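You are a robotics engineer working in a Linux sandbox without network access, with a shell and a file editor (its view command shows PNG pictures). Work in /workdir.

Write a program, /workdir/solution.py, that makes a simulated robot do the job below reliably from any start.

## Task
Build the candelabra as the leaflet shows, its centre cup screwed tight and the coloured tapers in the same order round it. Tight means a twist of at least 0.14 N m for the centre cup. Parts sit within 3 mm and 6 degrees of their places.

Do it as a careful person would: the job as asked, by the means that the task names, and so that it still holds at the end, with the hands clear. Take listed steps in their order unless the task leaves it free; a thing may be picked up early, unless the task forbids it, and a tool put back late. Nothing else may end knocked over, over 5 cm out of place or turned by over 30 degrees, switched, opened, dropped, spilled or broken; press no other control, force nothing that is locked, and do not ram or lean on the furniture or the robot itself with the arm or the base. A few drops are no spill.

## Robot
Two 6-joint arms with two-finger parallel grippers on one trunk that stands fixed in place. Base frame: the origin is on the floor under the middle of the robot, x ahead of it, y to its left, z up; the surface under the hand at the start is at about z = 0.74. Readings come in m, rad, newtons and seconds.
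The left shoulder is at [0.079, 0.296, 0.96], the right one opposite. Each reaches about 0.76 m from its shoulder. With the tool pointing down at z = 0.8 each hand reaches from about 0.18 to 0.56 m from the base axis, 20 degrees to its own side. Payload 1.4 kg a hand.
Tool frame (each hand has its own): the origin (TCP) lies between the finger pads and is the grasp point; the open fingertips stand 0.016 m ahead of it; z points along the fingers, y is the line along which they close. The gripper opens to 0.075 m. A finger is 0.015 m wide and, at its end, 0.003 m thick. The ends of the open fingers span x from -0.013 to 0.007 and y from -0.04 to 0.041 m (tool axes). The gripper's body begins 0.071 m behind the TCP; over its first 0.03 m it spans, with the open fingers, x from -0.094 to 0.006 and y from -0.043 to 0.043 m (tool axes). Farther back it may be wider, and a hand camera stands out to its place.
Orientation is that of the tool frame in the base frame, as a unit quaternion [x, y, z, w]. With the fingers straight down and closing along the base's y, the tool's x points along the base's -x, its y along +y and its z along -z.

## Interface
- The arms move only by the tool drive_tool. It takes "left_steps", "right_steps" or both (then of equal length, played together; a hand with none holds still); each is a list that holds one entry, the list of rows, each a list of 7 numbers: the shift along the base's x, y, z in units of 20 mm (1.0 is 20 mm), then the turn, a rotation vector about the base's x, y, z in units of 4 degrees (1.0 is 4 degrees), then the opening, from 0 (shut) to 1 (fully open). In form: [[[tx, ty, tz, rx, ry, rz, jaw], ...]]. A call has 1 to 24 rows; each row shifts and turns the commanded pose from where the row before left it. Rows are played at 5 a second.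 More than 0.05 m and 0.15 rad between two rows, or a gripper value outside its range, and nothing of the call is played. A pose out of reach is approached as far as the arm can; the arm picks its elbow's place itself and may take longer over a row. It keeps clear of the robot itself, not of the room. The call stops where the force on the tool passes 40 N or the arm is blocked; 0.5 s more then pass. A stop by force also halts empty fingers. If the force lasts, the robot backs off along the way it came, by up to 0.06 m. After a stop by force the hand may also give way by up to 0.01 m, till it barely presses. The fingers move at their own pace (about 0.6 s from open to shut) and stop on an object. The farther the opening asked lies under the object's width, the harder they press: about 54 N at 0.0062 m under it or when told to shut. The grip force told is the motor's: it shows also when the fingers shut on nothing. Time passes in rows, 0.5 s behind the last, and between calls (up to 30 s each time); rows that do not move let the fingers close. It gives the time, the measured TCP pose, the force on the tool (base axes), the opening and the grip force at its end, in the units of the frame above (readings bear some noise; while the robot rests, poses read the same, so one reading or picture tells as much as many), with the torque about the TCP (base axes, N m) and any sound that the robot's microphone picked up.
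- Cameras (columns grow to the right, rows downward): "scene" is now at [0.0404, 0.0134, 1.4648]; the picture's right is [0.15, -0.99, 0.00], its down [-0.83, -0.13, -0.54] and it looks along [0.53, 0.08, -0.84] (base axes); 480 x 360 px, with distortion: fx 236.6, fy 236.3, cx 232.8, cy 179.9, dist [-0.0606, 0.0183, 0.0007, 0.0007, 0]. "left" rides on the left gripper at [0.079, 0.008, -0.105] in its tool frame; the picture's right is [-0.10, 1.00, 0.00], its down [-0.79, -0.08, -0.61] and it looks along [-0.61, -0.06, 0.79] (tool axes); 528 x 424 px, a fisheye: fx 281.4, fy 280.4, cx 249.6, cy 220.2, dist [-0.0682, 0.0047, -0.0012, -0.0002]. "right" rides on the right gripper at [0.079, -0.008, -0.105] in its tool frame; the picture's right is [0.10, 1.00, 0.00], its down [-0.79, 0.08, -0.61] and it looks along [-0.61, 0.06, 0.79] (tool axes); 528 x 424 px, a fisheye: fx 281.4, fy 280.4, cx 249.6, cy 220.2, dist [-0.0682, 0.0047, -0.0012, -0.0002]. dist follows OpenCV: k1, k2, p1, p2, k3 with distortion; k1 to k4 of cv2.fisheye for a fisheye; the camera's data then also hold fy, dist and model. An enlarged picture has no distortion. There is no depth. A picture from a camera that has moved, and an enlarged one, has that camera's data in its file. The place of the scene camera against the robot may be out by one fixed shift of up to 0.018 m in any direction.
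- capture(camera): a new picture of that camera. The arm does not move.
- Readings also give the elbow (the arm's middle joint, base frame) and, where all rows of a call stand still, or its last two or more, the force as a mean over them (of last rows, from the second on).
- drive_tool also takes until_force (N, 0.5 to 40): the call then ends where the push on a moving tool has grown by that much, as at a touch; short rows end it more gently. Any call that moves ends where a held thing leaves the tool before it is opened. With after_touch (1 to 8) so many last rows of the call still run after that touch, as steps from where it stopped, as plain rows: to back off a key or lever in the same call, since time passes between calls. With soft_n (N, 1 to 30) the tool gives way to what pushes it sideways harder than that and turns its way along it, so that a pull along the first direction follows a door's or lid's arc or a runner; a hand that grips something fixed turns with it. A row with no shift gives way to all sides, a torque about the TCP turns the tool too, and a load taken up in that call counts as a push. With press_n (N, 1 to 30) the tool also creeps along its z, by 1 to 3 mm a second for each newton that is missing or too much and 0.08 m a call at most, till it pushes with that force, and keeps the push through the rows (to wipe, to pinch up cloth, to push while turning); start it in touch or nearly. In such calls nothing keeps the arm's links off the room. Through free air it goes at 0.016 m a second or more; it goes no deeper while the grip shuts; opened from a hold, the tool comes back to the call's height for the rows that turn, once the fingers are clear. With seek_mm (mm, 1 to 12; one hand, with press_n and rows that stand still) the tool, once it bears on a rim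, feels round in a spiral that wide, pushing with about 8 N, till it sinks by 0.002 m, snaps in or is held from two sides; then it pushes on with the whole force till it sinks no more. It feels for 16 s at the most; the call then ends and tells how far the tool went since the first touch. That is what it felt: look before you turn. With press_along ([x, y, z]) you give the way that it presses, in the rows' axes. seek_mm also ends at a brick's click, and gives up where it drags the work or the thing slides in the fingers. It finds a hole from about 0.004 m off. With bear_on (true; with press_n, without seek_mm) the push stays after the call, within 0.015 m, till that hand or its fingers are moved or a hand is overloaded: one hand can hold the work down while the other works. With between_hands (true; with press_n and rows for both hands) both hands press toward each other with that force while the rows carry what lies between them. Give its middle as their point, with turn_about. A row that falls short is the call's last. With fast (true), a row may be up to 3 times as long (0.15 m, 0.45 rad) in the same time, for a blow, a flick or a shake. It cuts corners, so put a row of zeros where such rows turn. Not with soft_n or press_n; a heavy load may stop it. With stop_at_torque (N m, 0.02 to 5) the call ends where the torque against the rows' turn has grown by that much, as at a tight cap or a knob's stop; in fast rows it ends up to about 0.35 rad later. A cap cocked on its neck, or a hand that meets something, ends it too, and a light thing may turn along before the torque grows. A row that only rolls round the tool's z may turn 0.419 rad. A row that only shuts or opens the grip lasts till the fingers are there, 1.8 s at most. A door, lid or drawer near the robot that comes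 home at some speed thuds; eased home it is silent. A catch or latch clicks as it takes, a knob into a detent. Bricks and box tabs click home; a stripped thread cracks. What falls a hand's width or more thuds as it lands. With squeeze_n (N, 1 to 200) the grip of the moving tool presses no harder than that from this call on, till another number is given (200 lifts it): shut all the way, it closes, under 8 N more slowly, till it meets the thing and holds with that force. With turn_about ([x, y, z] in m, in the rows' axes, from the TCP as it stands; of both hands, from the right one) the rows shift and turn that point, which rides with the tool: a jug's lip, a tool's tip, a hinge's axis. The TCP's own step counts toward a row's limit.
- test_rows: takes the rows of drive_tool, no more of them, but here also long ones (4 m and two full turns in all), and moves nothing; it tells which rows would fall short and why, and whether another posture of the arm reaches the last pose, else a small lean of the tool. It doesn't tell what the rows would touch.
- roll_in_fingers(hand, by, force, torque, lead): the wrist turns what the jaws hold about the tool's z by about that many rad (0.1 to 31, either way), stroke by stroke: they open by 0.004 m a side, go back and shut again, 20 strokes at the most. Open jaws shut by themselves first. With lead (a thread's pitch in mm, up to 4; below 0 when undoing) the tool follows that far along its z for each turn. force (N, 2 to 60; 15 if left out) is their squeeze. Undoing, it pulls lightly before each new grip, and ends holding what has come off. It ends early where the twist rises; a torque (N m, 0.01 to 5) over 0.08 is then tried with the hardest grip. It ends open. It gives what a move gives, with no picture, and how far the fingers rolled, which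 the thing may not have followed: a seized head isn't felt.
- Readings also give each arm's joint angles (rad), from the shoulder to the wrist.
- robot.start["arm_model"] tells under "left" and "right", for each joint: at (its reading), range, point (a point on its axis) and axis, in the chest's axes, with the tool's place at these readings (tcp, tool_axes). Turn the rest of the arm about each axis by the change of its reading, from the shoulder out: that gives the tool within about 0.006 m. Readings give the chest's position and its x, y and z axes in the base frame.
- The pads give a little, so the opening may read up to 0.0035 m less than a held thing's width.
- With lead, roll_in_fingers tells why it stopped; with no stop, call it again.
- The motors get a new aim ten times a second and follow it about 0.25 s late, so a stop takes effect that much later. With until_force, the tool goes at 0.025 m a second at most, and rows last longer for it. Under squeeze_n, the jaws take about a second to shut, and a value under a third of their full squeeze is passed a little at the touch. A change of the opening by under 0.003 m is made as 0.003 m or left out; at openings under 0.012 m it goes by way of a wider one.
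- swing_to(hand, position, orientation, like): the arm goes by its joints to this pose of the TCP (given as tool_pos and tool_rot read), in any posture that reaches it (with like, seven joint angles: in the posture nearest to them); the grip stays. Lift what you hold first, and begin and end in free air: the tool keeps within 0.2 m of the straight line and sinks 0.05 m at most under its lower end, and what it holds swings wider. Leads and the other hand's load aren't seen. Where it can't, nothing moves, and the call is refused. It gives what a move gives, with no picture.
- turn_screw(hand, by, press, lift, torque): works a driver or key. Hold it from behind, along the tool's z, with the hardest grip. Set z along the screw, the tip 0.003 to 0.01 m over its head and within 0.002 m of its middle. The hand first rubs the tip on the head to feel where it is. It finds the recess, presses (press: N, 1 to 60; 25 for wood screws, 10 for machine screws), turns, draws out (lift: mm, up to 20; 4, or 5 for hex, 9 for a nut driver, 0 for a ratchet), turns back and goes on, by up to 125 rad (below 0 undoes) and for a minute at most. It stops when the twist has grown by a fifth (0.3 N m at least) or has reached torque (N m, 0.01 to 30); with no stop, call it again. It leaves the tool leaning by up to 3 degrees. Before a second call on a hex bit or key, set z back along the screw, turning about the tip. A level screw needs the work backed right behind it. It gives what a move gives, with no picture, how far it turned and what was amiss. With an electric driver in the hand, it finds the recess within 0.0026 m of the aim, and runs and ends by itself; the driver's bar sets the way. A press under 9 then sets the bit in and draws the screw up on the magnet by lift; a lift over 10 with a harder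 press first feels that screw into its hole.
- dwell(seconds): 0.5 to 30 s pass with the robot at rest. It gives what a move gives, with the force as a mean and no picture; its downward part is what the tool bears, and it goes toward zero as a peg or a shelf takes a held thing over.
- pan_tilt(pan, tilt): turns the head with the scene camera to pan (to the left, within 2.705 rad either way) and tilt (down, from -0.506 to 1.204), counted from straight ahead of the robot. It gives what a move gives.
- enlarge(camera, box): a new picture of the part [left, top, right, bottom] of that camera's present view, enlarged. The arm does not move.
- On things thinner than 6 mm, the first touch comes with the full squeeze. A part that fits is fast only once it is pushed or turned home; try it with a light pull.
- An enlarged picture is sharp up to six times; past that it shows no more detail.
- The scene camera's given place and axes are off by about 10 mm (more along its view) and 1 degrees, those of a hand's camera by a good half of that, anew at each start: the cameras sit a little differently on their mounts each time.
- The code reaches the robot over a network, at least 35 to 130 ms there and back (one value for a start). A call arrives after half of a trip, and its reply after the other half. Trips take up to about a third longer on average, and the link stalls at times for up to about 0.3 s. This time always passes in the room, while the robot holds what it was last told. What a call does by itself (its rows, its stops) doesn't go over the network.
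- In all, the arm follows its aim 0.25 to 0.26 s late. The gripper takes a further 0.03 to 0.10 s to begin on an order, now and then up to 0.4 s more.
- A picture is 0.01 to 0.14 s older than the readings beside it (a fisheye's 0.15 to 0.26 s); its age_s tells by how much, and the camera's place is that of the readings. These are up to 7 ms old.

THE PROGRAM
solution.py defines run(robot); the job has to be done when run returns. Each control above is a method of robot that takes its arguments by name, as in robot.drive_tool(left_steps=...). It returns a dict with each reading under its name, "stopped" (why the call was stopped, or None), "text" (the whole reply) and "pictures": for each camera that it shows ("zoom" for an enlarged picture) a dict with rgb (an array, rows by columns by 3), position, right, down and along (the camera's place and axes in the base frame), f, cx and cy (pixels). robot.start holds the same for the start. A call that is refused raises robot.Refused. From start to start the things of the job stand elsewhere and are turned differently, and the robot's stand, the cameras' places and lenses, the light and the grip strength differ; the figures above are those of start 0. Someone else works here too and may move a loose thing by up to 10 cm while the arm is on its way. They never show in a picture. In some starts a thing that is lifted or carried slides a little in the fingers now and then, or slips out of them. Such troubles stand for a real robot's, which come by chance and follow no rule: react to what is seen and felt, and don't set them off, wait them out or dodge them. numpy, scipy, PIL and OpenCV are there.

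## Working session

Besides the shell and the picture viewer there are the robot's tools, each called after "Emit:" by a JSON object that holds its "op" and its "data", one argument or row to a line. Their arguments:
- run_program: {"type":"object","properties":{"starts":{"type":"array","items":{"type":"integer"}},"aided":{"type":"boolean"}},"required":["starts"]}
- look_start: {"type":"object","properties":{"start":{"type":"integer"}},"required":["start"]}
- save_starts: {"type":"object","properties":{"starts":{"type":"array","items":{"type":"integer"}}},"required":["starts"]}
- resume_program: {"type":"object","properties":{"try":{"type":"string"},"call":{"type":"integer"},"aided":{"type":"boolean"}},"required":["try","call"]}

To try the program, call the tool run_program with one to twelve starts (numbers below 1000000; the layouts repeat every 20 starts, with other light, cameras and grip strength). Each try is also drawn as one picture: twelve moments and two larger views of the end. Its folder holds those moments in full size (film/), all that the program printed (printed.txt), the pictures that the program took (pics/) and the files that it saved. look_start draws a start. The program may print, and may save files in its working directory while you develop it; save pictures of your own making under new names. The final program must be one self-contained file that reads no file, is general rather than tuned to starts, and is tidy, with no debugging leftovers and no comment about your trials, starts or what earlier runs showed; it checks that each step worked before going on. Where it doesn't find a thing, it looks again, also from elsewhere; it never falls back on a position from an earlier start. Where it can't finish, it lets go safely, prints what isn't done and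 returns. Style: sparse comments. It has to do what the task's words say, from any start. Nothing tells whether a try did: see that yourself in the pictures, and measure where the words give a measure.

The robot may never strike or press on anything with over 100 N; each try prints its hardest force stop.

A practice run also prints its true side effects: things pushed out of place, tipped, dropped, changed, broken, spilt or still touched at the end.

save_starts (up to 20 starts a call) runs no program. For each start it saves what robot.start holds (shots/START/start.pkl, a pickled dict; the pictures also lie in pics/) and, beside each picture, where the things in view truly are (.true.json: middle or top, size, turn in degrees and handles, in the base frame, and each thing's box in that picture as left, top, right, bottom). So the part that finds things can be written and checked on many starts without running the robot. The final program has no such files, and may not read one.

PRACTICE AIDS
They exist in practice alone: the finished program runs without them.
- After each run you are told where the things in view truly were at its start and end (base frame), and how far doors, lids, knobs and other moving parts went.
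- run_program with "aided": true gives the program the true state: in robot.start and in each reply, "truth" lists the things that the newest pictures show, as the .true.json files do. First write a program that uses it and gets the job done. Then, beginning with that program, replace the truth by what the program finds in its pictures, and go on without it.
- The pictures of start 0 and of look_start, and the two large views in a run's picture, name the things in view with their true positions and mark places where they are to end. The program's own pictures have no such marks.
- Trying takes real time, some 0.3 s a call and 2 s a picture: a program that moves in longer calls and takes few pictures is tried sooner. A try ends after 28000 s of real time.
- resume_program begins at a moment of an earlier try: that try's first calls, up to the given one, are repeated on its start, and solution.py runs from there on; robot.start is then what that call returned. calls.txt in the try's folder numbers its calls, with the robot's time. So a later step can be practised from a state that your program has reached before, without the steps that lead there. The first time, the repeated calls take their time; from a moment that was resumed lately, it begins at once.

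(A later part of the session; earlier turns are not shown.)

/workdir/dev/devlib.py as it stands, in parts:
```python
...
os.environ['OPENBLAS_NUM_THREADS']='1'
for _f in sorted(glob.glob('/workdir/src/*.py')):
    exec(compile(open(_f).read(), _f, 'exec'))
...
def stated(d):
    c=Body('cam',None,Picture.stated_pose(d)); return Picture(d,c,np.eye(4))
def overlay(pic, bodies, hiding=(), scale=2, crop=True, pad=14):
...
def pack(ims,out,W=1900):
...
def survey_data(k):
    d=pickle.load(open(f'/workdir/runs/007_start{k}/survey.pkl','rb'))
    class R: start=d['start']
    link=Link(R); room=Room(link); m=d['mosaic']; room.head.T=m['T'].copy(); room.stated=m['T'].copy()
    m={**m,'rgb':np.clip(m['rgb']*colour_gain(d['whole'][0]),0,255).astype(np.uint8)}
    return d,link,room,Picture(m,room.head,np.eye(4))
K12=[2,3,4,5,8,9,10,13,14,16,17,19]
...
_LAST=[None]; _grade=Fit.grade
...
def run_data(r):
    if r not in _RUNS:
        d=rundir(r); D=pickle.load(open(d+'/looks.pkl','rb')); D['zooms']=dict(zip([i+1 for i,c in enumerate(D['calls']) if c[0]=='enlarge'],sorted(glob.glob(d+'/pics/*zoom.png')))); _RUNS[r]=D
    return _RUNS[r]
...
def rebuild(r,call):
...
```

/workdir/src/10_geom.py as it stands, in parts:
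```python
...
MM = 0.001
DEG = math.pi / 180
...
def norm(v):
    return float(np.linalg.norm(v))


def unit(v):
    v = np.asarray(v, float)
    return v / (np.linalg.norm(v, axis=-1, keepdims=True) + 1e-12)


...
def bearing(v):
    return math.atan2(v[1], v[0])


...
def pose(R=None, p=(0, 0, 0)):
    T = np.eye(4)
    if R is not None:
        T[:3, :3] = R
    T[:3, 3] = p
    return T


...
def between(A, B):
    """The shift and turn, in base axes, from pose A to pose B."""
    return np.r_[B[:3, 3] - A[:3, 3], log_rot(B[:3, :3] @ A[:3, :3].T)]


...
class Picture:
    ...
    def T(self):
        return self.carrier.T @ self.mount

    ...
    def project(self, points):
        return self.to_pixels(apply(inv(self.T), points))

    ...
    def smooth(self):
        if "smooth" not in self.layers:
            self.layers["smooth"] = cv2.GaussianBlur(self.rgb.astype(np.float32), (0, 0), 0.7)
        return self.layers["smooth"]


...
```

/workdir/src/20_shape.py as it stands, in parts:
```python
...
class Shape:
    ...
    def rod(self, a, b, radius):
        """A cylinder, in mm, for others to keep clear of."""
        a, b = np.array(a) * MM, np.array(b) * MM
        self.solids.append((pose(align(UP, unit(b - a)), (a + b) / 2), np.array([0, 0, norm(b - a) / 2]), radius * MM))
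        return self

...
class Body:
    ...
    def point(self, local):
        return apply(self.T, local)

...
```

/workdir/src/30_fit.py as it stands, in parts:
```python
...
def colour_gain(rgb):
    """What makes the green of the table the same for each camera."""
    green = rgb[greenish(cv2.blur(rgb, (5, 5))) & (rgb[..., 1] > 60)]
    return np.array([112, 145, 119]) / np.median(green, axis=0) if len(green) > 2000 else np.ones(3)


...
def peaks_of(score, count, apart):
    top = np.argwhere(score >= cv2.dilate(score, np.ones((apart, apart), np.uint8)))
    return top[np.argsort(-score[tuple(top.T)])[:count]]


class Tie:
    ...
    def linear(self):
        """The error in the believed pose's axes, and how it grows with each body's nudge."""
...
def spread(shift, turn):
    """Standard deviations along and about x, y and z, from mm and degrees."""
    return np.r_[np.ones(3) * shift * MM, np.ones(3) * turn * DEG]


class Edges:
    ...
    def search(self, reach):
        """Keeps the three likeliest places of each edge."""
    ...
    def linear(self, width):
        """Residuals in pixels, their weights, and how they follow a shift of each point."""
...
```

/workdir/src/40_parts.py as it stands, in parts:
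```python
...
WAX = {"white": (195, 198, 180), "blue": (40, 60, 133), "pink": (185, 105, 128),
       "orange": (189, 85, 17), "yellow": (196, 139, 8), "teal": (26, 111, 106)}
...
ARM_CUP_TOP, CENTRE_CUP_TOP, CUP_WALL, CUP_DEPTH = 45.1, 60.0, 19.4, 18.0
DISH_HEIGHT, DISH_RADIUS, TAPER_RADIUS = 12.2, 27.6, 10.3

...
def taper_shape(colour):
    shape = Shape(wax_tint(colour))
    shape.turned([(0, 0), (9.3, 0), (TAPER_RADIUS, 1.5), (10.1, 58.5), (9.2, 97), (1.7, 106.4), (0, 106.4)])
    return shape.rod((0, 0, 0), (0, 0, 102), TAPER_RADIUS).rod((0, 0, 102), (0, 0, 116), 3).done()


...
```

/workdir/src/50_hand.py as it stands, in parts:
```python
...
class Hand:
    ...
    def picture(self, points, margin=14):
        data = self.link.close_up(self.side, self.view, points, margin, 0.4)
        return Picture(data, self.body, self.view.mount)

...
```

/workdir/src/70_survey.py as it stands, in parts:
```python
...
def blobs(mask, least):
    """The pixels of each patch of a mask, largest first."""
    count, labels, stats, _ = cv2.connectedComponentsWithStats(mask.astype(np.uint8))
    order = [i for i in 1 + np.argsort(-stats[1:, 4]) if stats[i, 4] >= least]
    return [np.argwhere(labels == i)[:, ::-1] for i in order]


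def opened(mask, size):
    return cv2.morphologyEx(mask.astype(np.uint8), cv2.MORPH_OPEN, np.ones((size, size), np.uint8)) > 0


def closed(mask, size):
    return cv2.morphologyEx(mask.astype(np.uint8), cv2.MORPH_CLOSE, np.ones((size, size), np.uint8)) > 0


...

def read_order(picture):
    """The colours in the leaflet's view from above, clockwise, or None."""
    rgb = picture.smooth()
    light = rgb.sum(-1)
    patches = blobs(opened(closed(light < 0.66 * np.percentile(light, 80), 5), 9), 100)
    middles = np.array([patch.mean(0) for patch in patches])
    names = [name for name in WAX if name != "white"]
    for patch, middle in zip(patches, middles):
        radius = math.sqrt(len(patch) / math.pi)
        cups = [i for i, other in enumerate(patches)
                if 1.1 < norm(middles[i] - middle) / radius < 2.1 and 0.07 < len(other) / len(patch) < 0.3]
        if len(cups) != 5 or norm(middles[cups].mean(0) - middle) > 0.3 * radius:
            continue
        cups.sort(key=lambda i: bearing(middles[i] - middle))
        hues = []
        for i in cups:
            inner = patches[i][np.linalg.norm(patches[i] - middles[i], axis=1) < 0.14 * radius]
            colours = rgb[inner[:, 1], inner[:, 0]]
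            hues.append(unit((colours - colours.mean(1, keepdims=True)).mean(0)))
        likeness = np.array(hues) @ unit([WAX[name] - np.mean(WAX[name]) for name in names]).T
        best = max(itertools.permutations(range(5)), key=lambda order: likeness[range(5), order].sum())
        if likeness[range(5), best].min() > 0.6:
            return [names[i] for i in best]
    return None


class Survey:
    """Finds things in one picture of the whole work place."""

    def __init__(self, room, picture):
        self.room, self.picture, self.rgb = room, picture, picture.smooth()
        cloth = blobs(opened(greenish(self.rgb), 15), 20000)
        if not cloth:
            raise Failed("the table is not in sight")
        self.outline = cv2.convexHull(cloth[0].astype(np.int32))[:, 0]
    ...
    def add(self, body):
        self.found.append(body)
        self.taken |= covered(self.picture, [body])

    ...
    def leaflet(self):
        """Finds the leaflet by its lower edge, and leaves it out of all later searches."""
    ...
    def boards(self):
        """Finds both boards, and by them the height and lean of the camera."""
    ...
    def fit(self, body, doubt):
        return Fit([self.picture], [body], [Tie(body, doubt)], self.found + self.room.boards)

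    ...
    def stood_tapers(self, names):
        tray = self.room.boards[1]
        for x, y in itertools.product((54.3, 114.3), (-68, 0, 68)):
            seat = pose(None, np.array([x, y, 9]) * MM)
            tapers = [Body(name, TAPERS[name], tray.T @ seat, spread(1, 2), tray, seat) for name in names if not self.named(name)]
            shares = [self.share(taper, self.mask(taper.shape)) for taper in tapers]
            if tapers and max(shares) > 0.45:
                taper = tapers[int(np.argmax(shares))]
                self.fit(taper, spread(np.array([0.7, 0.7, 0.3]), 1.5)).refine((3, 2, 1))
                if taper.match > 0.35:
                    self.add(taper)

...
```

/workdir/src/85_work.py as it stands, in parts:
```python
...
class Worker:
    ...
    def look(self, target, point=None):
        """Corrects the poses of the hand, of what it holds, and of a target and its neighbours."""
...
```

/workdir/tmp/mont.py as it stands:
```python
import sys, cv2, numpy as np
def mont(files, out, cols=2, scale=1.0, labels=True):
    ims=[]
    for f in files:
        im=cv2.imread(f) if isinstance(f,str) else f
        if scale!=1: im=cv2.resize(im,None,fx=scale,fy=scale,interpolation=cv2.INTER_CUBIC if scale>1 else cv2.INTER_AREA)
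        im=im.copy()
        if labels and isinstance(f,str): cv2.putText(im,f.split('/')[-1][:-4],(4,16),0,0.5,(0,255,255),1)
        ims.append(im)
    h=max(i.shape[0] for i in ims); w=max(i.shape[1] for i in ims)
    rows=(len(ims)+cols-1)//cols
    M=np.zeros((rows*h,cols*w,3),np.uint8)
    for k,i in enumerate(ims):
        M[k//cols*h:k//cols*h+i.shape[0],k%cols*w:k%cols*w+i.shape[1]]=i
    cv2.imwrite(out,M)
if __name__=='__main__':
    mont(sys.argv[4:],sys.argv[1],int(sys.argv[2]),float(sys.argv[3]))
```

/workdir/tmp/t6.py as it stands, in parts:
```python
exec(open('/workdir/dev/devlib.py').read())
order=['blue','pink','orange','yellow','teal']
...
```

View /workdir/tmp/a.png

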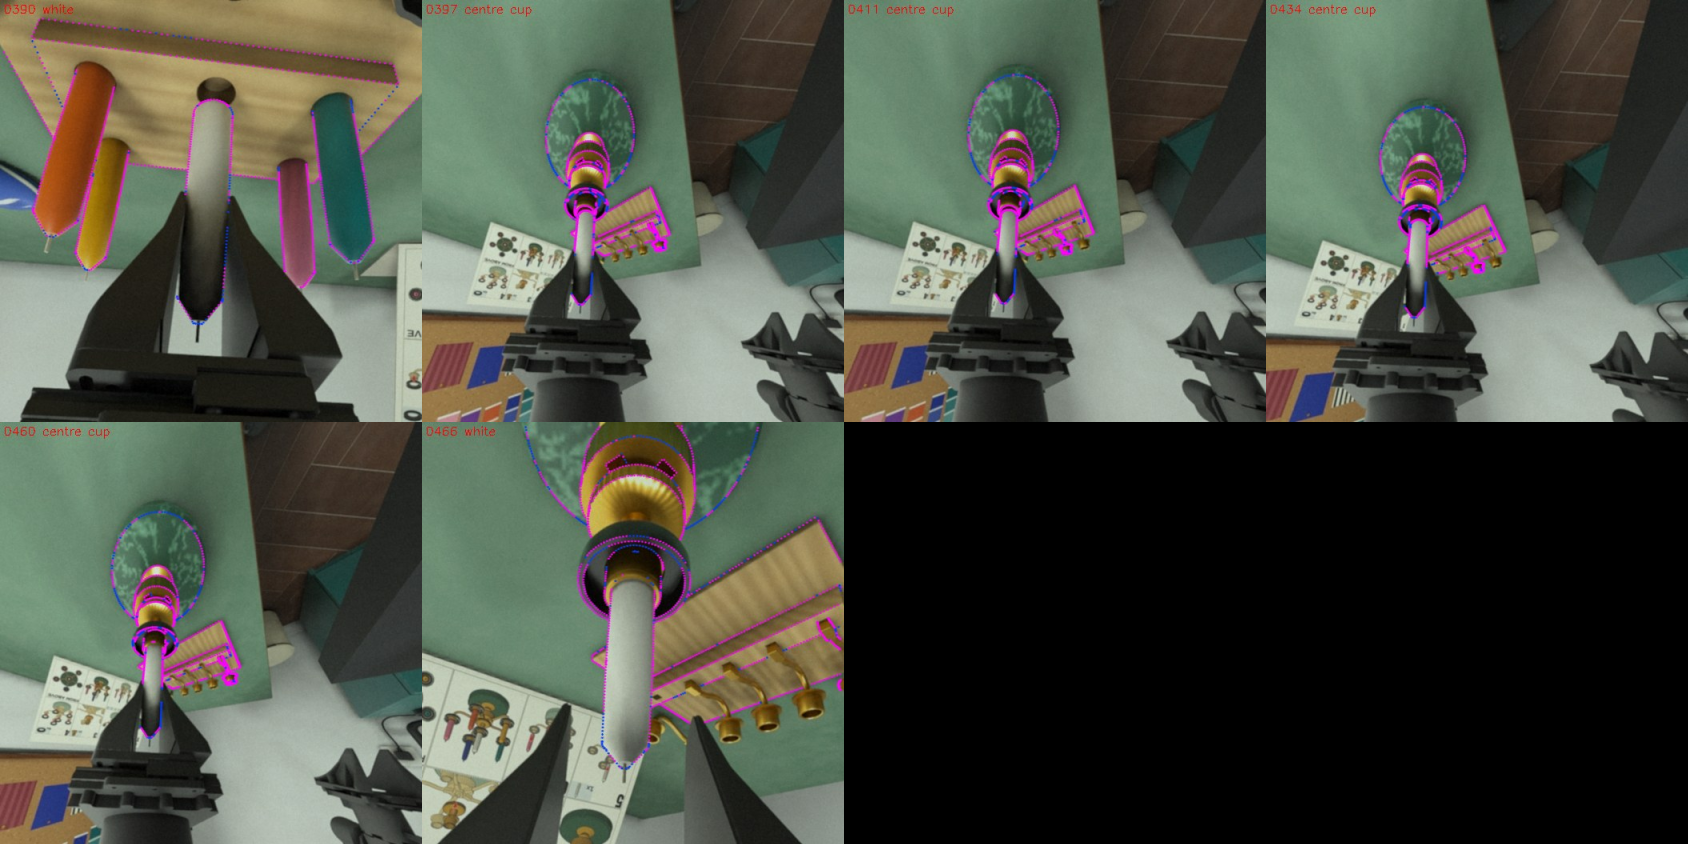

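```bash
cd /workdir; cat > tmp/t8.py <<'E'
exec(open('/workdir/dev/devlib.py').read())
def resid(fit,b):
    for e in fit.edges:
        if e.body is b:
            e.search(5); gaps,w,slope=e.linear(2.0); mmpp=1/np.linalg.norm(slope,axis=1)/MM
            r=-gaps*e.side*mmpp; lim=abs(e.tangent[:,2])>.3
            out=[]
            for lo,hi in ((0,20),(20,40),(40,60),(60,80),(80,97),(97,107)):
                m=lim&(e.local[:,2]/MM>=lo)&(e.local[:,2]/MM<hi)&(e.side!=0)&(w>.4)
                out.append('%d:%s'%(lo,'/'.join('%.2f'%np.median(r[m&(e.side==s)]) if (m&(e.side==s)).sum()>1 else '-' for s in (-1,1))))
            m=~lim&(e.side!=0)&(w>.3)
            for z in np.unique(e.local[m,2].round(4)): k=m&(abs(e.local[:,2]-z)<1e-4); out.append('ring%.0f:%.2f(%d)'%(z/MM,np.median(r[k]),k.sum()))
            print(b.name,'%.2fmm/px'%mmpp.mean(),*out)
ims=[]
for c in (383,385,390,466):
    w,t,rec=rebuild('012_start3',c)
    if c==466: t.seat=pose(None,(0,0,.042)); t.doubt=spread(np.array([.1,.1,5]),np.array([2,2,1]))
    elif c<390:
        for b in w.room.parts:
            if b.name in WAX: b.doubt=spread(np.array([.2,.2,3]),np.array([2,2,1]))
    w.look(t,*rec['args'][0]); fit=_LAST[0]; print(c)
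    for b in fit.shown:
        if b.name in WAX and fit.sought[b]>50: resid(fit,b); print('   seat',between(b.on.T@b.seat,b.T)/np.repeat([MM,DEG],3))
    if c in (385,466): ims.append(overlay(fit.pictures[0],[t],fit.others,3))
pack(ims,'/workdir/tmp/a.png')
E
python3 tmp/t8.py
```

```text
383
white 0.34mm/px 0:0.29/0.06 20:-0.00/0.11 40:0.10/0.18 60:0.11/0.29 80:-0.06/-0.21 97:0.02/0.03 ring58:0.25(7) ring97:-0.16(12) ring106:-0.29(4)
   seat [-0.0469 -0.2641  3.4661 -0.0757 -1.4205  0.0033]
blue 0.44mm/px 0:-/- 20:-/- 40:-/- 60:-/0.22 80:-0.02/-0.11 97:0.21/0.28 ring97:0.03(10) ring106:-0.23(4)
   seat [ 0.005   0.0009 -0.1332  0.1148  1.4424 -0.    ]
orange 0.32mm/px 0:-0.02/-0.16 20:0.02/-0.08 40:0.03/0.00 60:0.22/0.11 80:-0.07/- 97:-0.11/0.39 ring58:0.06(6) ring97:-0.14(4) ring106:0.02(2)
   seat [ 0.1312  0.2801  2.5326 -0.3066 -1.1565  0.0055]
teal 0.34mm/px 0:-0.02/-0.18 20:-0.09/-0.06 40:0.05/0.04 60:0.17/0.30 80:-0.15/-0.10 97:0.06/0.06 ring58:0.21(6) ring97:-0.27(11) ring106:0.28(3)
   seat [ 0.0101 -0.057   1.7748  0.3944 -0.5909 -0.012 ]
pink 0.45mm/px 0:0.37/0.21 20:0.05/-0.11 40:-0.06/0.11 60:0.07/- 80:0.00/- 97:-/- ring58:0.16(7) ring97:-0.05(2)
   seat [-0.0043  0.0531  1.0909  0.2624 -0.6974 -0.0006]
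yellow 0.42mm/px 0:-0.07/- 20:0.00/- 40:0.04/- 60:0.16/0.17 80:-0.11/0.01 97:-0.25/0.71 ring58:0.20(4) ring97:-0.10(10) ring106:-0.11(3)
   seat [ 0.0217  0.0975  2.0357 -0.5422 -1.3852  0.0082]
385
white 0.36mm/px 0:0.42/0.06 20:0.10/0.20 40:-0.05/0.01 60:0.22/0.23 80:-0.36/-0.02 97:0.01/0.01 ring58:0.03(6) ring97:-0.10(9) ring106:-0.84(4)
   seat [-0.0441 -0.1549  3.1123 -0.2452 -0.8569 -0.0038]
orange 0.32mm/px 0:-0.09/-0.22 20:0.06/-0.07 40:-0.11/0.03 60:0.17/0.26 80:-0.15/-0.19 97:-0.06/0.10 ring58:0.10(6) ring97:-0.14(9) ring106:-0.51(3)
   seat [ 0.0662  0.1463  1.9811 -0.8126 -1.3652  0.0045]
teal 0.34mm/px 0:-0.14/-0.15 20:-0.07/-0.11 40:-0.00/0.03 60:0.17/0.23 80:-0.30/-0.32 97:0.17/-0.14 ring58:0.12(6) ring97:-0.66(8) ring106:-0.28(3)
   seat [-0.019   0.019   1.6786  0.5626 -1.2965 -0.0057]
yellow 0.46mm/px 0:-0.04/- 20:-0.02/- 40:-0.01/- 60:0.08/0.22 80:-/0.08 97:-/-0.01 ring58:0.01(3) ring97:-0.04(4)
   seat [-0.0319 -0.0554  1.6912 -0.8568 -1.599  -0.0005]
pink 0.49mm/px 0:0.39/0.86 20:-0.11/-0.04 40:-0.05/0.01 60:0.04/- 80:-/- 97:-/- ring58:0.03(3)
   seat [ 0.0163 -0.0186 -0.3831 -0.3058  0.2627  0.0004]
390
white 0.37mm/px 0:-0.02/0.06 20:-0.22/0.09 40:-0.10/0.10 60:-/- 80:-0.12/- 97:0.20/-0.16 ring0:-0.06(13) ring2:0.03(22) ring97:-0.15(7) ring106:-0.27(1)
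   seat [0. 0. 0. 0. 0. 0.]
orange 0.35mm/px 0:-0.01/0.01 20:-0.00/-0.01 40:-0.01/0.05 60:0.29/0.20 80:-0.02/-0.15 97:-0.13/0.38 ring58:0.17(7) ring97:-0.18(10) ring106:-0.03(2)
   seat [ 0.0767  0.2578  2.0118 -0.0546 -0.2672  0.0564]
teal 0.37mm/px 0:-0.06/-0.09 20:-0.07/-0.12 40:0.03/0.12 60:0.21/0.25 80:-0.14/-0.02 97:0.23/0.03 ring58:0.25(7) ring97:-0.34(10) ring106:-0.34(3)
   seat [-0.3275 -0.149   1.2315  0.0453 -0.1481 -0.0807]
yellow 0.51mm/px 0:-0.27/- 20:-0.18/- 40:-0.01/-0.20 60:0.20/0.22 80:0.22/0.04 97:-0.08/0.59 ring58:0.05(6) ring97:-0.09(8) ring106:-0.38(3)
   seat [0.4101 0.0278 1.5292 0.0549 0.021  0.0414]
pink 0.53mm/px 0:0.08/1.15 20:-0.18/-0.17 40:-0.07/-0.04 60:0.06/0.23 80:0.19/0.15 97:0.44/- ring58:0.04(7) ring97:0.33(6) ring106:-0.35(2)
   seat [-0.0368  0.0686  1.6615  0.7719 -1.9281  0.0215]
466
white 0.34mm/px 0:0.47/0.20 20:0.08/0.09 40:0.07/0.09 60:0.08/-0.08 80:-0.21/- 97:-0.02/-0.06 ring58:0.22(6) ring97:-0.04(3) ring106:-0.16(3)
   seat [-0.0636  0.0303  8.5868  1.6442 -1.6698  0.0073]
```

View /workdir/tmp/a.png

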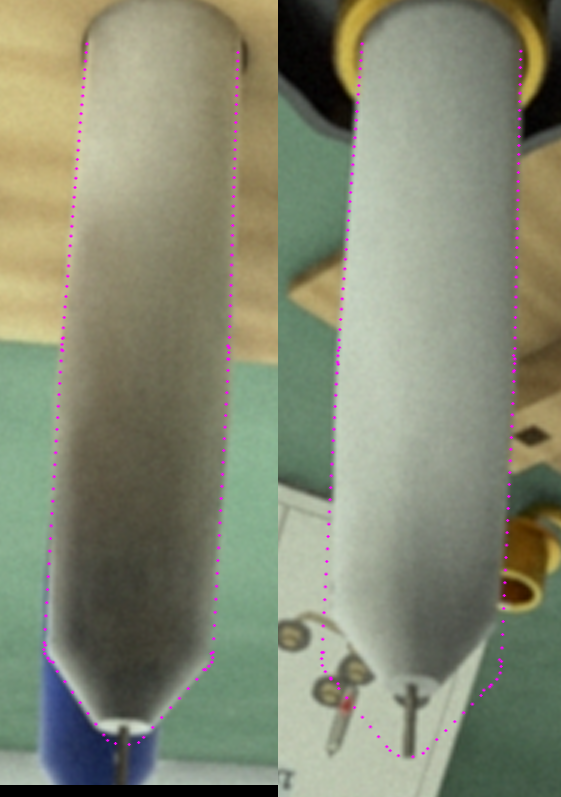

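```bash
cd /workdir; python3 - <<'E'
def sub(f,a,b):
    s=open('/workdir/src/'+f).read(); assert s.count(a)==1,(f,a,s.count(a)); open('/workdir/src/'+f,'w').write(s.replace(a,b))
sub('40_parts.py',"[(0, 0), (9.3, 0), (TAPER_RADIUS, 1.5), (10.1, 58.5), (9.2, 97), (1.7, 106.4), (0, 106.4)]","[(0, 0), (9.3, 0), (TAPER_RADIUS, 1.5), (10.2, 68), (9.05, 99.5), (3.2, 107.6), (0, 107.6)]")
sub('40_parts.py',"12.2, 27.6, 10.3","12.2, 27.6, 10.25")
sub('40_parts.py',"shape.rod((0, 0, 0), (0, 0, 102), TAPER_RADIUS).rod((0, 0, 102), (0, 0, 116), 3)","shape.rod((0, 0, 0), (0, 0, 104), TAPER_RADIUS).rod((0, 0, 104), (0, 0, 118), 3)")
sub('70_survey.py',"np.array([x, y, 9])","np.array([x, y, 8])")
s=open('/workdir/tmp/t8.py').read()
s=s.replace("t.seat=pose(None,(0,0,.042)); t.doubt=spread(np.array([.1,.1,5]),np.array([2,2,1]))","t.seat=pose(None,(0,0,.042)); t.T=t.on.T@t.seat; t.doubt=spread(np.array([.1,.1,2]),np.array([2,2,1]))")
s=s.replace("if b.name in WAX: b.doubt","if b.name in WAX: b.seat[2,3]=.008; b.doubt")
s=s.replace("if b.name in WAX and fit.sought[b]>50: resid","if b.name in ('white','orange','teal') and fit.sought[b]>50: resid")
s=s.replace("    w.look(t,*rec","    s0=t.seat.copy()\n    w.look(t,*rec").replace("print(c)","print(c,between(s0,t.seat)/np.repeat([MM,DEG],3))")
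open('/workdir/tmp/t8.py','w').write(s)
E
python3 tmp/t8.py
```

```text
383 [0. 0. 0. 0. 0. 0.]
white 0.35mm/px 0:0.34/0.03 20:0.02/0.10 40:0.02/0.10 60:-0.02/0.11 80:0.09/-0.10 97:0.00/-0.04 ring68:0.22(7) ring100:0.01(11) ring108:-0.03(7)
   seat [-0.0241 -0.2437  1.6427 -0.0688 -0.9715  0.0035]
orange 0.32mm/px 0:0.19/-0.06 20:-0.07/-0.09 40:-0.00/-0.02 60:0.06/0.06 80:-0.02/- 97:0.01/- ring68:0.10(6) ring100:0.07(5) ring108:0.04(5)
   seat [ 0.1124  0.1981  0.0411 -0.0748 -0.325  -0.0015]
teal 0.34mm/px 0:0.01/-0.00 20:-0.13/-0.10 40:-0.00/-0.02 60:0.01/0.12 80:-0.04/0.02 97:0.14/0.06 ring68:0.13(7) ring100:-0.03(9) ring108:-0.32(7)
   seat [ 0.0298 -0.0254 -0.1731  0.2901 -0.3804  0.0052]
385 [0. 0. 0. 0. 0. 0.]
white 0.36mm/px 0:0.46/0.09 20:0.22/0.12 40:-0.06/-0.00 60:0.07/0.17 80:-0.19/-0.02 97:0.02/-0.07 ring68:0.10(6) ring100:0.06(9) ring108:-0.11(7)
   seat [-0.0299 -0.1621  1.5418 -0.1807 -0.8543 -0.0034]
orange 0.32mm/px 0:0.05/-0.00 20:-0.04/-0.07 40:-0.12/-0.00 60:0.12/0.09 80:0.01/-0.04 97:0.00/0.05 ring68:0.09(6) ring100:-0.06(8) ring108:0.11(6)
   seat [ 0.0881  0.1481 -0.0571 -0.2892 -0.4684 -0.001 ]
teal 0.34mm/px 0:-0.03/-0.12 20:-0.09/-0.10 40:-0.01/0.02 60:0.07/0.13 80:-0.06/0.01 97:0.13/-0.27 ring68:0.16(6) ring100:-0.60(8) ring108:0.15(8)
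   seat [-0.0065  0.034  -0.3317  0.0334 -0.1123 -0.0055]
390 [ 1.758   0.4992  2.6892 -0.7458 -1.5474  0.3405]
white 0.38mm/px 0:0.21/0.06 20:0.06/0.07 40:-0.02/0.09 60:-/- 80:-0.05/- 97:0.07/-0.09 ring0:-0.12(13) ring2:0.09(20) ring100:-0.22(5) ring108:0.05(8)
   seat [0. 0. 0. 0. 0. 0.]
orange 0.35mm/px 0:0.30/0.08 20:-0.21/-0.02 40:-0.01/-0.01 60:0.10/0.02 80:0.04/-0.02 97:-0.09/0.28 ring68:0.07(7) ring100:-0.14(8) ring108:-0.34(6)
   seat [ 0.4941  0.0234 -0.5078 -0.2387 -0.529  -0.0261]
teal 0.37mm/px 0:-0.06/-0.10 20:-0.05/-0.13 40:0.00/0.05 60:0.02/0.13 80:-0.07/0.07 97:0.11/-0.02 ring68:0.09(7) ring100:-0.23(9) ring108:0.16(7)
   seat [ 0.1895  0.1876 -1.3515  0.0933 -0.3035 -0.0316]
466 [0. 0. 0. 0. 0. 0.]
white 0.34mm/px 0:0.51/0.19 20:0.33/0.13 40:0.01/0.05 60:0.07/0.02 80:-0.05/-0.11 97:0.04/-0.01 ring68:0.10(6) ring100:0.20(8) ring108:0.13(5)
   seat [-0.0285  0.0081 -0.1166  1.492  -1.7145  0.0112]
```

```bash
cd /workdir; cat > tmp/t9.py <<'E'
exec(open('/workdir/dev/devlib.py').read())
D=run_data('012_start3'); seen=set()
for i,c in enumerate(D['calls']):
    if c[0]=='enlarge' and c[1]['camera']!='scene':
        b=c[1]['box']; z=c[2]['pictures']['zoom']; k=(b[3]-b[1])//12
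        if k not in seen or i+1 in(390,397,466): seen.add(k); print(i+1,b,b[3]-b[1],'f %.0f c %.0f %.0f'%(z['f'],z['cx'],z['cy']))
E
python3 tmp/t9.py | sort -k6 -n; cp runs/012_start3/pics/$(ls runs/012_start3/pics | grep "zoom.png" | sed -n 13p) tmp/a.png; grep -n enlarge runs/012_start3/calls.txt | sed -n 9,15p;  ls runs/012_start3/pics | grep "zoom.png" | head -16 | tr '\n' ' '
```

```text
14 [155, 51, 366, 221] 170 f 550 c 232 479
16 [140, 73, 375, 262] 189 f 510 c 243 390
466 [137, 62, 373, 251] 189 f 496 c 249 413
373 [126, 43, 384, 251] 208 f 422 c 250 422
2 [110, 106, 388, 329] 223 f 442 c 265 270
390 [99, 86, 413, 338] 252 f 362 c 249 281
462 [69, 26, 454, 335] 309 f 215 c 233 341
434 [66, 19, 460, 335] 316 f 160 c 185 343
397 [61, 8, 468, 334] 326 f 154 c 198 330
392 [64, 0, 483, 337] 337 f 153 c 200 327
14:14 17.5 s enlarge
16:16 19.3 s enlarge
26:26 32.8 s enlarge
27:27 33.3 s enlarge
29:29 36.9 s enlarge
31:31 38.6 s enlarge
35:35 43.0 s enlarge
002_zoom.png 005_zoom.png 008_zoom.png 009_zoom.png 010_zoom.png 011_zoom.png 012_zoom.png 013_zoom.png 016_zoom.png 018_zoom.png 030_zoom.png 031_zoom.png 034_zoom.png 036_zoom.png 041_zoom.png 043_zoom.png 
```

```bash
cd /workdir; python3 - <<'E'
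exec(open('/workdir/dev/devlib.py').read())
ims=[cv2.imread(f'runs/012_start{k}/pics/030_zoom.png') for k in (1,3)]
for k in K12:
    d,link,room,pic=survey_data(k); s=Survey(room,pic); s.boards(); card=s.leaflet()
    px=pic.project(card.point([(0,0,0),(0,.16,0),(0.03,0,.14),(0.03,.16,.14)])); lo=np.maximum(px.min(0).astype(int)-8,0); hi=px.max(0).astype(int)+8
    ims.append(cv2.resize(pic.rgb[lo[1]:hi[1],lo[0]:hi[0],::-1],None,fx=1.6,fy=1.6,interpolation=cv2.INTER_CUBIC))
    print(k,card.p,round(bearing(card.T[:3,0])/DEG),end='; ')
pack(ims,'tmp/a.png',1600)
E
```

```text
2 [0.712  0.1095 0.74  ] 0; 3 [0.7696 0.0027 0.74  ] 14; 4 [0.7503 0.0255 0.74  ] 6; 5 [0.6108 0.272  0.74  ] -1; 8 [0.6575 0.0422 0.74  ] 1; 9 [0.683  0.1235 0.74  ] -1; 10 [0.6644 0.0835 0.74  ] -14; 13 [0.6364 0.1603 0.74  ] -9; 14 [0.68   0.0234 0.74  ] -12; 16 [0.7219 0.2028 0.74  ] -2; 17 [ 0.6696 -0.0123  0.74  ] 0; 19 [0.7175 0.1432 0.74  ] -9; [ WARN:0@0.359] global loadsave.cpp:275 findDecoder imread_('runs/012_start1/pics/030_zoom.png'): can't open/read file: check file path/integrity
Traceback (most recent call last):
  File "<stdin>", line 8, in <module>
  File "<string>", line 33, in pack
TypeError: 'NoneType' object is not subscriptable
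```

View /workdir/tmp/a.png

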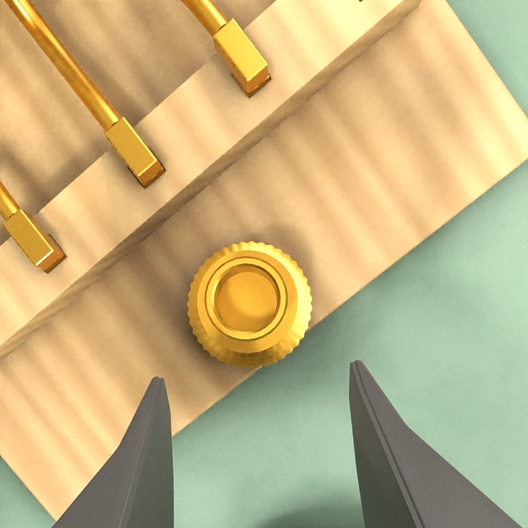

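```bash
cd /workdir; python3 - <<'E'
exec(open('/workdir/dev/devlib.py').read())
ims=[]
for r in ('012_start1','012_start3'):
    D=run_data(r); n=[i+1 for i,c in enumerate(D['calls']) if c[0]=='enlarge' and c[1]['camera']=='scene'][-1]; ims.append(cv2.imread(D['zooms'][n])); print(D['calls'][n-1][1],D['zooms'][n])
for k in K12:
    d,link,room,pic=survey_data(k); s=Survey(room,pic); s.boards(); card=s.leaflet()
    px=pic.project(card.point([(0,0,0),(0,.16,0),(0.03,0,.14),(0.03,.16,.14)])); lo=np.maximum(px.min(0).astype(int)-8,0); hi=px.max(0).astype(int)+8
    ims.append(cv2.resize(pic.rgb[lo[1]:hi[1],lo[0]:hi[0],::-1],None,fx=1.4,fy=1.4,interpolation=cv2.INTER_CUBIC))
pack(ims,'tmp/a.png',1600)
E
```

```text
{'camera': 'scene', 'box': [207, 113, 281, 168]} /workdir/runs/012_start1/pics/029_zoom.png
{'camera': 'scene', 'box': [194, 108, 268, 163]} /workdir/runs/012_start3/pics/031_zoom.png
```

View /workdir/tmp/a.png

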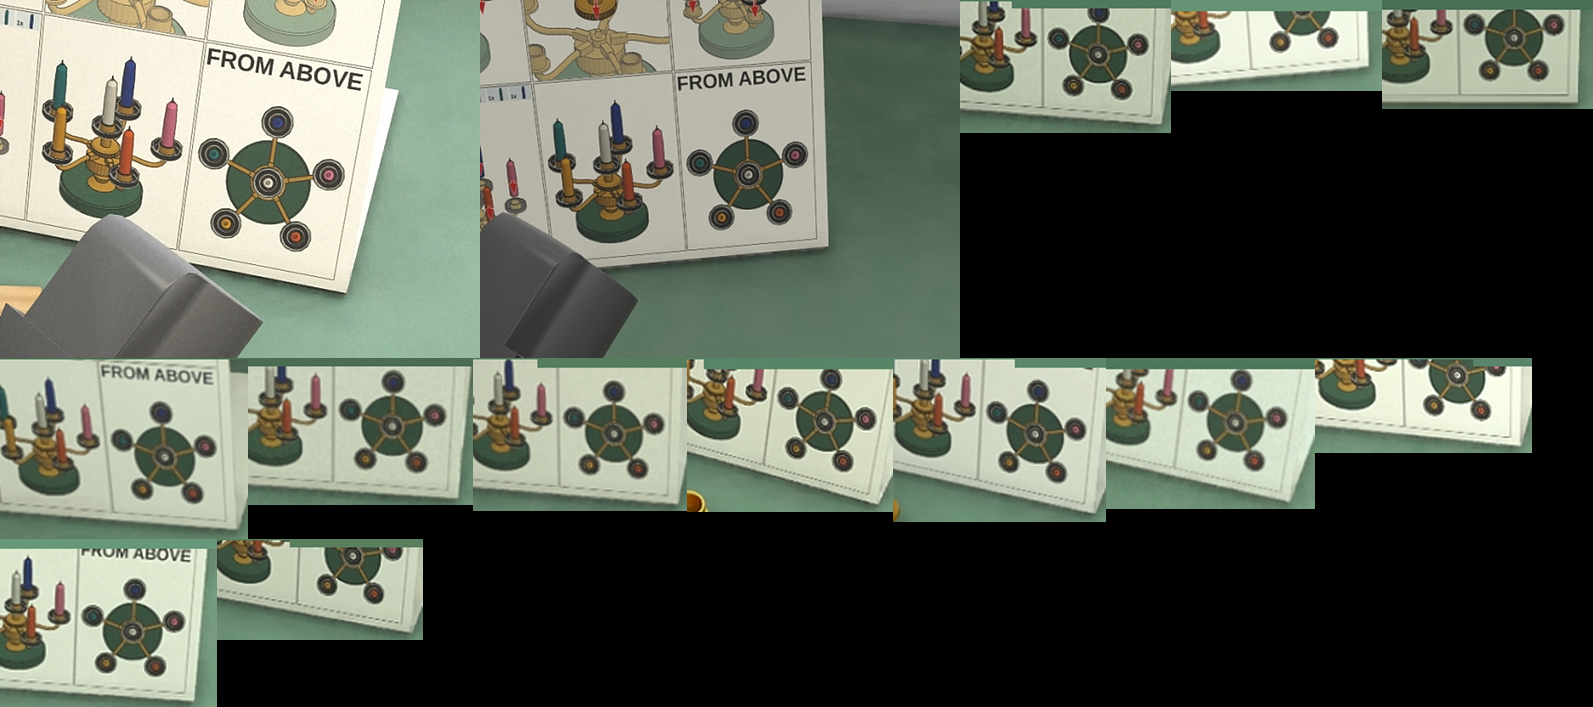

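```bash
cd /workdir; python3 - <<'E'
exec(open('/workdir/dev/devlib.py').read())
for r in ('012_start1','012_start3'):
    D=run_data(r); n=[i+1 for i,c in enumerate(D['calls']) if c[0]=='enlarge' and c[1]['camera']=='scene'][-1]
    g=colour_gain(D['start']['pictures']['scene']['rgb']); z=D['calls'][n-1][2]['pictures']['zoom']
    rgb=np.clip(cv2.imread(D['zooms'][n])[...,::-1]*g,0,255).astype(np.uint8)
    print(read_order(stated({**z,'rgb':rgb})))
for k in (2,5,8,9,10,13,14,17):
    d,link,room,pic=survey_data(k); s=Survey(room,pic); s.boards(); card=s.leaflet()
    px=pic.project(card.point([(0,0,0),(0,.13,0),(0.03,0,.11),(0.03,.13,.11)])); lo=np.maximum(px.min(0).astype(int)-8,0); hi=px.max(0).astype(int)+8
    im=cv2.resize(pic.rgb[lo[1]:hi[1],lo[0]:hi[0]],None,fx=2,fy=2,interpolation=cv2.INTER_CUBIC)
    print(k,read_order(stated({**z,'rgb':im})))
E
```

```text
None
None
2 None
5 None
8 None
9 None
10 None
13 None
14 None
17 None
```

```bash
cd /workdir; cat > tmp/t9.py <<'E'
exec(open('/workdir/dev/devlib.py').read())
pics=[]
for r in ('012_start1','012_start3'):
    D=run_data(r); n=[i+1 for i,c in enumerate(D['calls']) if c[0]=='enlarge' and c[1]['camera']=='scene'][-1]
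    g=colour_gain(D['start']['pictures']['scene']['rgb']); z=D['calls'][n-1][2]['pictures']['zoom']
    pics.append(stated({**z,'rgb':np.clip(cv2.imread(D['zooms'][n])[...,::-1]*g,0,255).astype(np.uint8)}))
for k in (2,5,8,9,10,13,14,17):
    d,link,room,pic=survey_data(k); s=Survey(room,pic); s.boards(); card=s.leaflet()
    px=pic.project(card.point([(0,0,0),(0,.13,0),(0.03,0,.11),(0.03,.13,.11)])); lo=np.maximum(px.min(0).astype(int)-8,0); hi=px.max(0).astype(int)+8
    pics.append(stated({**z,'rgb':cv2.resize(pic.rgb[lo[1]:hi[1],lo[0]:hi[0]],None,fx=2,fy=2,interpolation=cv2.INTER_CUBIC)}))
pickle.dump([p.rgb for p in pics],open('tmp/leaf.pkl','wb'))
for p in pics[:4]:
    light=p.smooth().sum(-1); P=blobs(opened(closed(light < 0.66 * np.percentile(light, 80), 5), 9), 100)
    print([(len(a),*a.mean(0).round().astype(int).tolist()) for a in P])
E
python3 tmp/t9.py
```

```text
[(38396, 125, 267), (9623, 268, 181), (1677, 435, 11), (1057, 167, 138), (378, 359, 266), (278, 261, 66), (272, 307, 73), (199, 256, 25), (190, 353, 81), (132, 236, 62), (113, 3, 146)]
[(84677, 298, 237), (6623, 268, 173), (6599, 122, 189), (3566, 252, 28), (2114, 115, 52), (781, 115, 9), (749, 179, 161), (278, 4, 52), (253, 215, 81), (202, 242, 81), (201, 280, 77), (171, 317, 73)]
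[(12687, 131, 60), (5621, 117, 176), (1091, 7, 95), (131, 3, 21)]
[(8078, 171, 104), (6802, 125, 201), (3749, 15, 96), (1031, 55, 64), (761, 160, 34), (755, 104, 74)]
```

```bash
cd /workdir; python3 - <<'E'
s=open('/workdir/src/70_survey.py').read()
a=s.index('def read_order'); b=s.index('class Survey')
s=s[:a]+'''def read_order(picture):
    """The colours in the leaflet's view from above, clockwise, or None."""
    rgb = picture.smooth()
    light = rgb.sum(-1)
    paper = opened(light > 0.7 * np.percentile(light, 90), 3)
    drawn = np.ones(light.shape, np.uint8)
    for patch in blobs(paper, 350):
        drawn[tuple(patch.T[::-1])] = 0
    depth = cv2.GaussianBlur(cv2.distanceTransform(drawn, cv2.DIST_L2, 5), (0, 0), 1.5)
    discs = peaks_of(depth, 60, 15)[:, ::-1]
    radii = depth[tuple(discs.T[::-1])]
    names = [name for name in WAX if name != "white"]
    for middle, radius in zip(discs, radii):
        away = np.linalg.norm(discs - middle, axis=1) / (radius + 1e-6)
        cups = discs[(abs(away - 1.55) < 0.35) & (abs(radii - 0.35 * radius) < 0.12 * radius)]
        if len(cups) != 5 or norm(cups.mean(0) - middle) > 0.3 * radius:
            continue
        cups = sorted(cups, key=lambda cup: bearing(cup - middle))
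        colours = np.array([cv2.getRectSubPix(rgb, (int(0.22 * radius) + 1,) * 2, cup.astype(float)).mean((0, 1)) for cup in cups])
        hues, wanted = (unit(c - c.mean(1, keepdims=True)) for c in (colours, np.array([WAX[name] for name in names])))
        likeness = hues @ wanted.T
        best = linear_sum_assignment(-likeness)[1]
        if likeness[range(5), best].min() > 0.6:
            return [names[i] for i in best]
    return None


'''+s[b:]
open('/workdir/src/70_survey.py','w').write(s)
E
cat > tmp/t9.py <<'E'
exec(open('/workdir/dev/devlib.py').read())
z=dict(f=1,cx=0,cy=0,right=[1,0,0],down=[0,1,0],along=[0,0,1],position=[0,0,0])
_l=linear_sum_assignment
def linear_sum_assignment(m):
    r=_l(m); print((-m[r]).round(2),'2nd',np.sort(-m,1)[:,-2].round(2),end=' '); return r
for rgb in pickle.load(open('tmp/leaf.pkl','rb')): print(read_order(stated({**z,'rgb':rgb})))
E
python3 tmp/t9.py
```

```text
[0.97 1.   0.97 1.   1.  ] 2nd [0.44 0.65 0.9  0.91 0.95] ['teal', 'blue', 'pink', 'orange', 'yellow']
[0.99 1.   0.99 0.99 1.  ] 2nd [0.54 0.63 0.87 0.89 0.96] ['teal', 'blue', 'pink', 'orange', 'yellow']
None
[0.98 1.   0.98 0.99 1.  ] 2nd [0.48 0.64 0.89 0.9  0.95] ['teal', 'blue', 'pink', 'orange', 'yellow']
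[0.98 1.   0.97 1.   1.  ] 2nd [0.44 0.66 0.9  0.92 0.95] ['teal', 'blue', 'pink', 'orange', 'yellow']
[0.98 1.   0.97 0.99 1.  ] 2nd [0.46 0.66 0.9  0.9  0.96] ['teal', 'blue', 'pink', 'orange', 'yellow']
None
None
None
[0.98 1.   0.98 1.   1.  ] 2nd [0.46 0.66 0.88 0.91 0.96] ['teal', 'blue', 'pink', 'orange', 'yellow']
```

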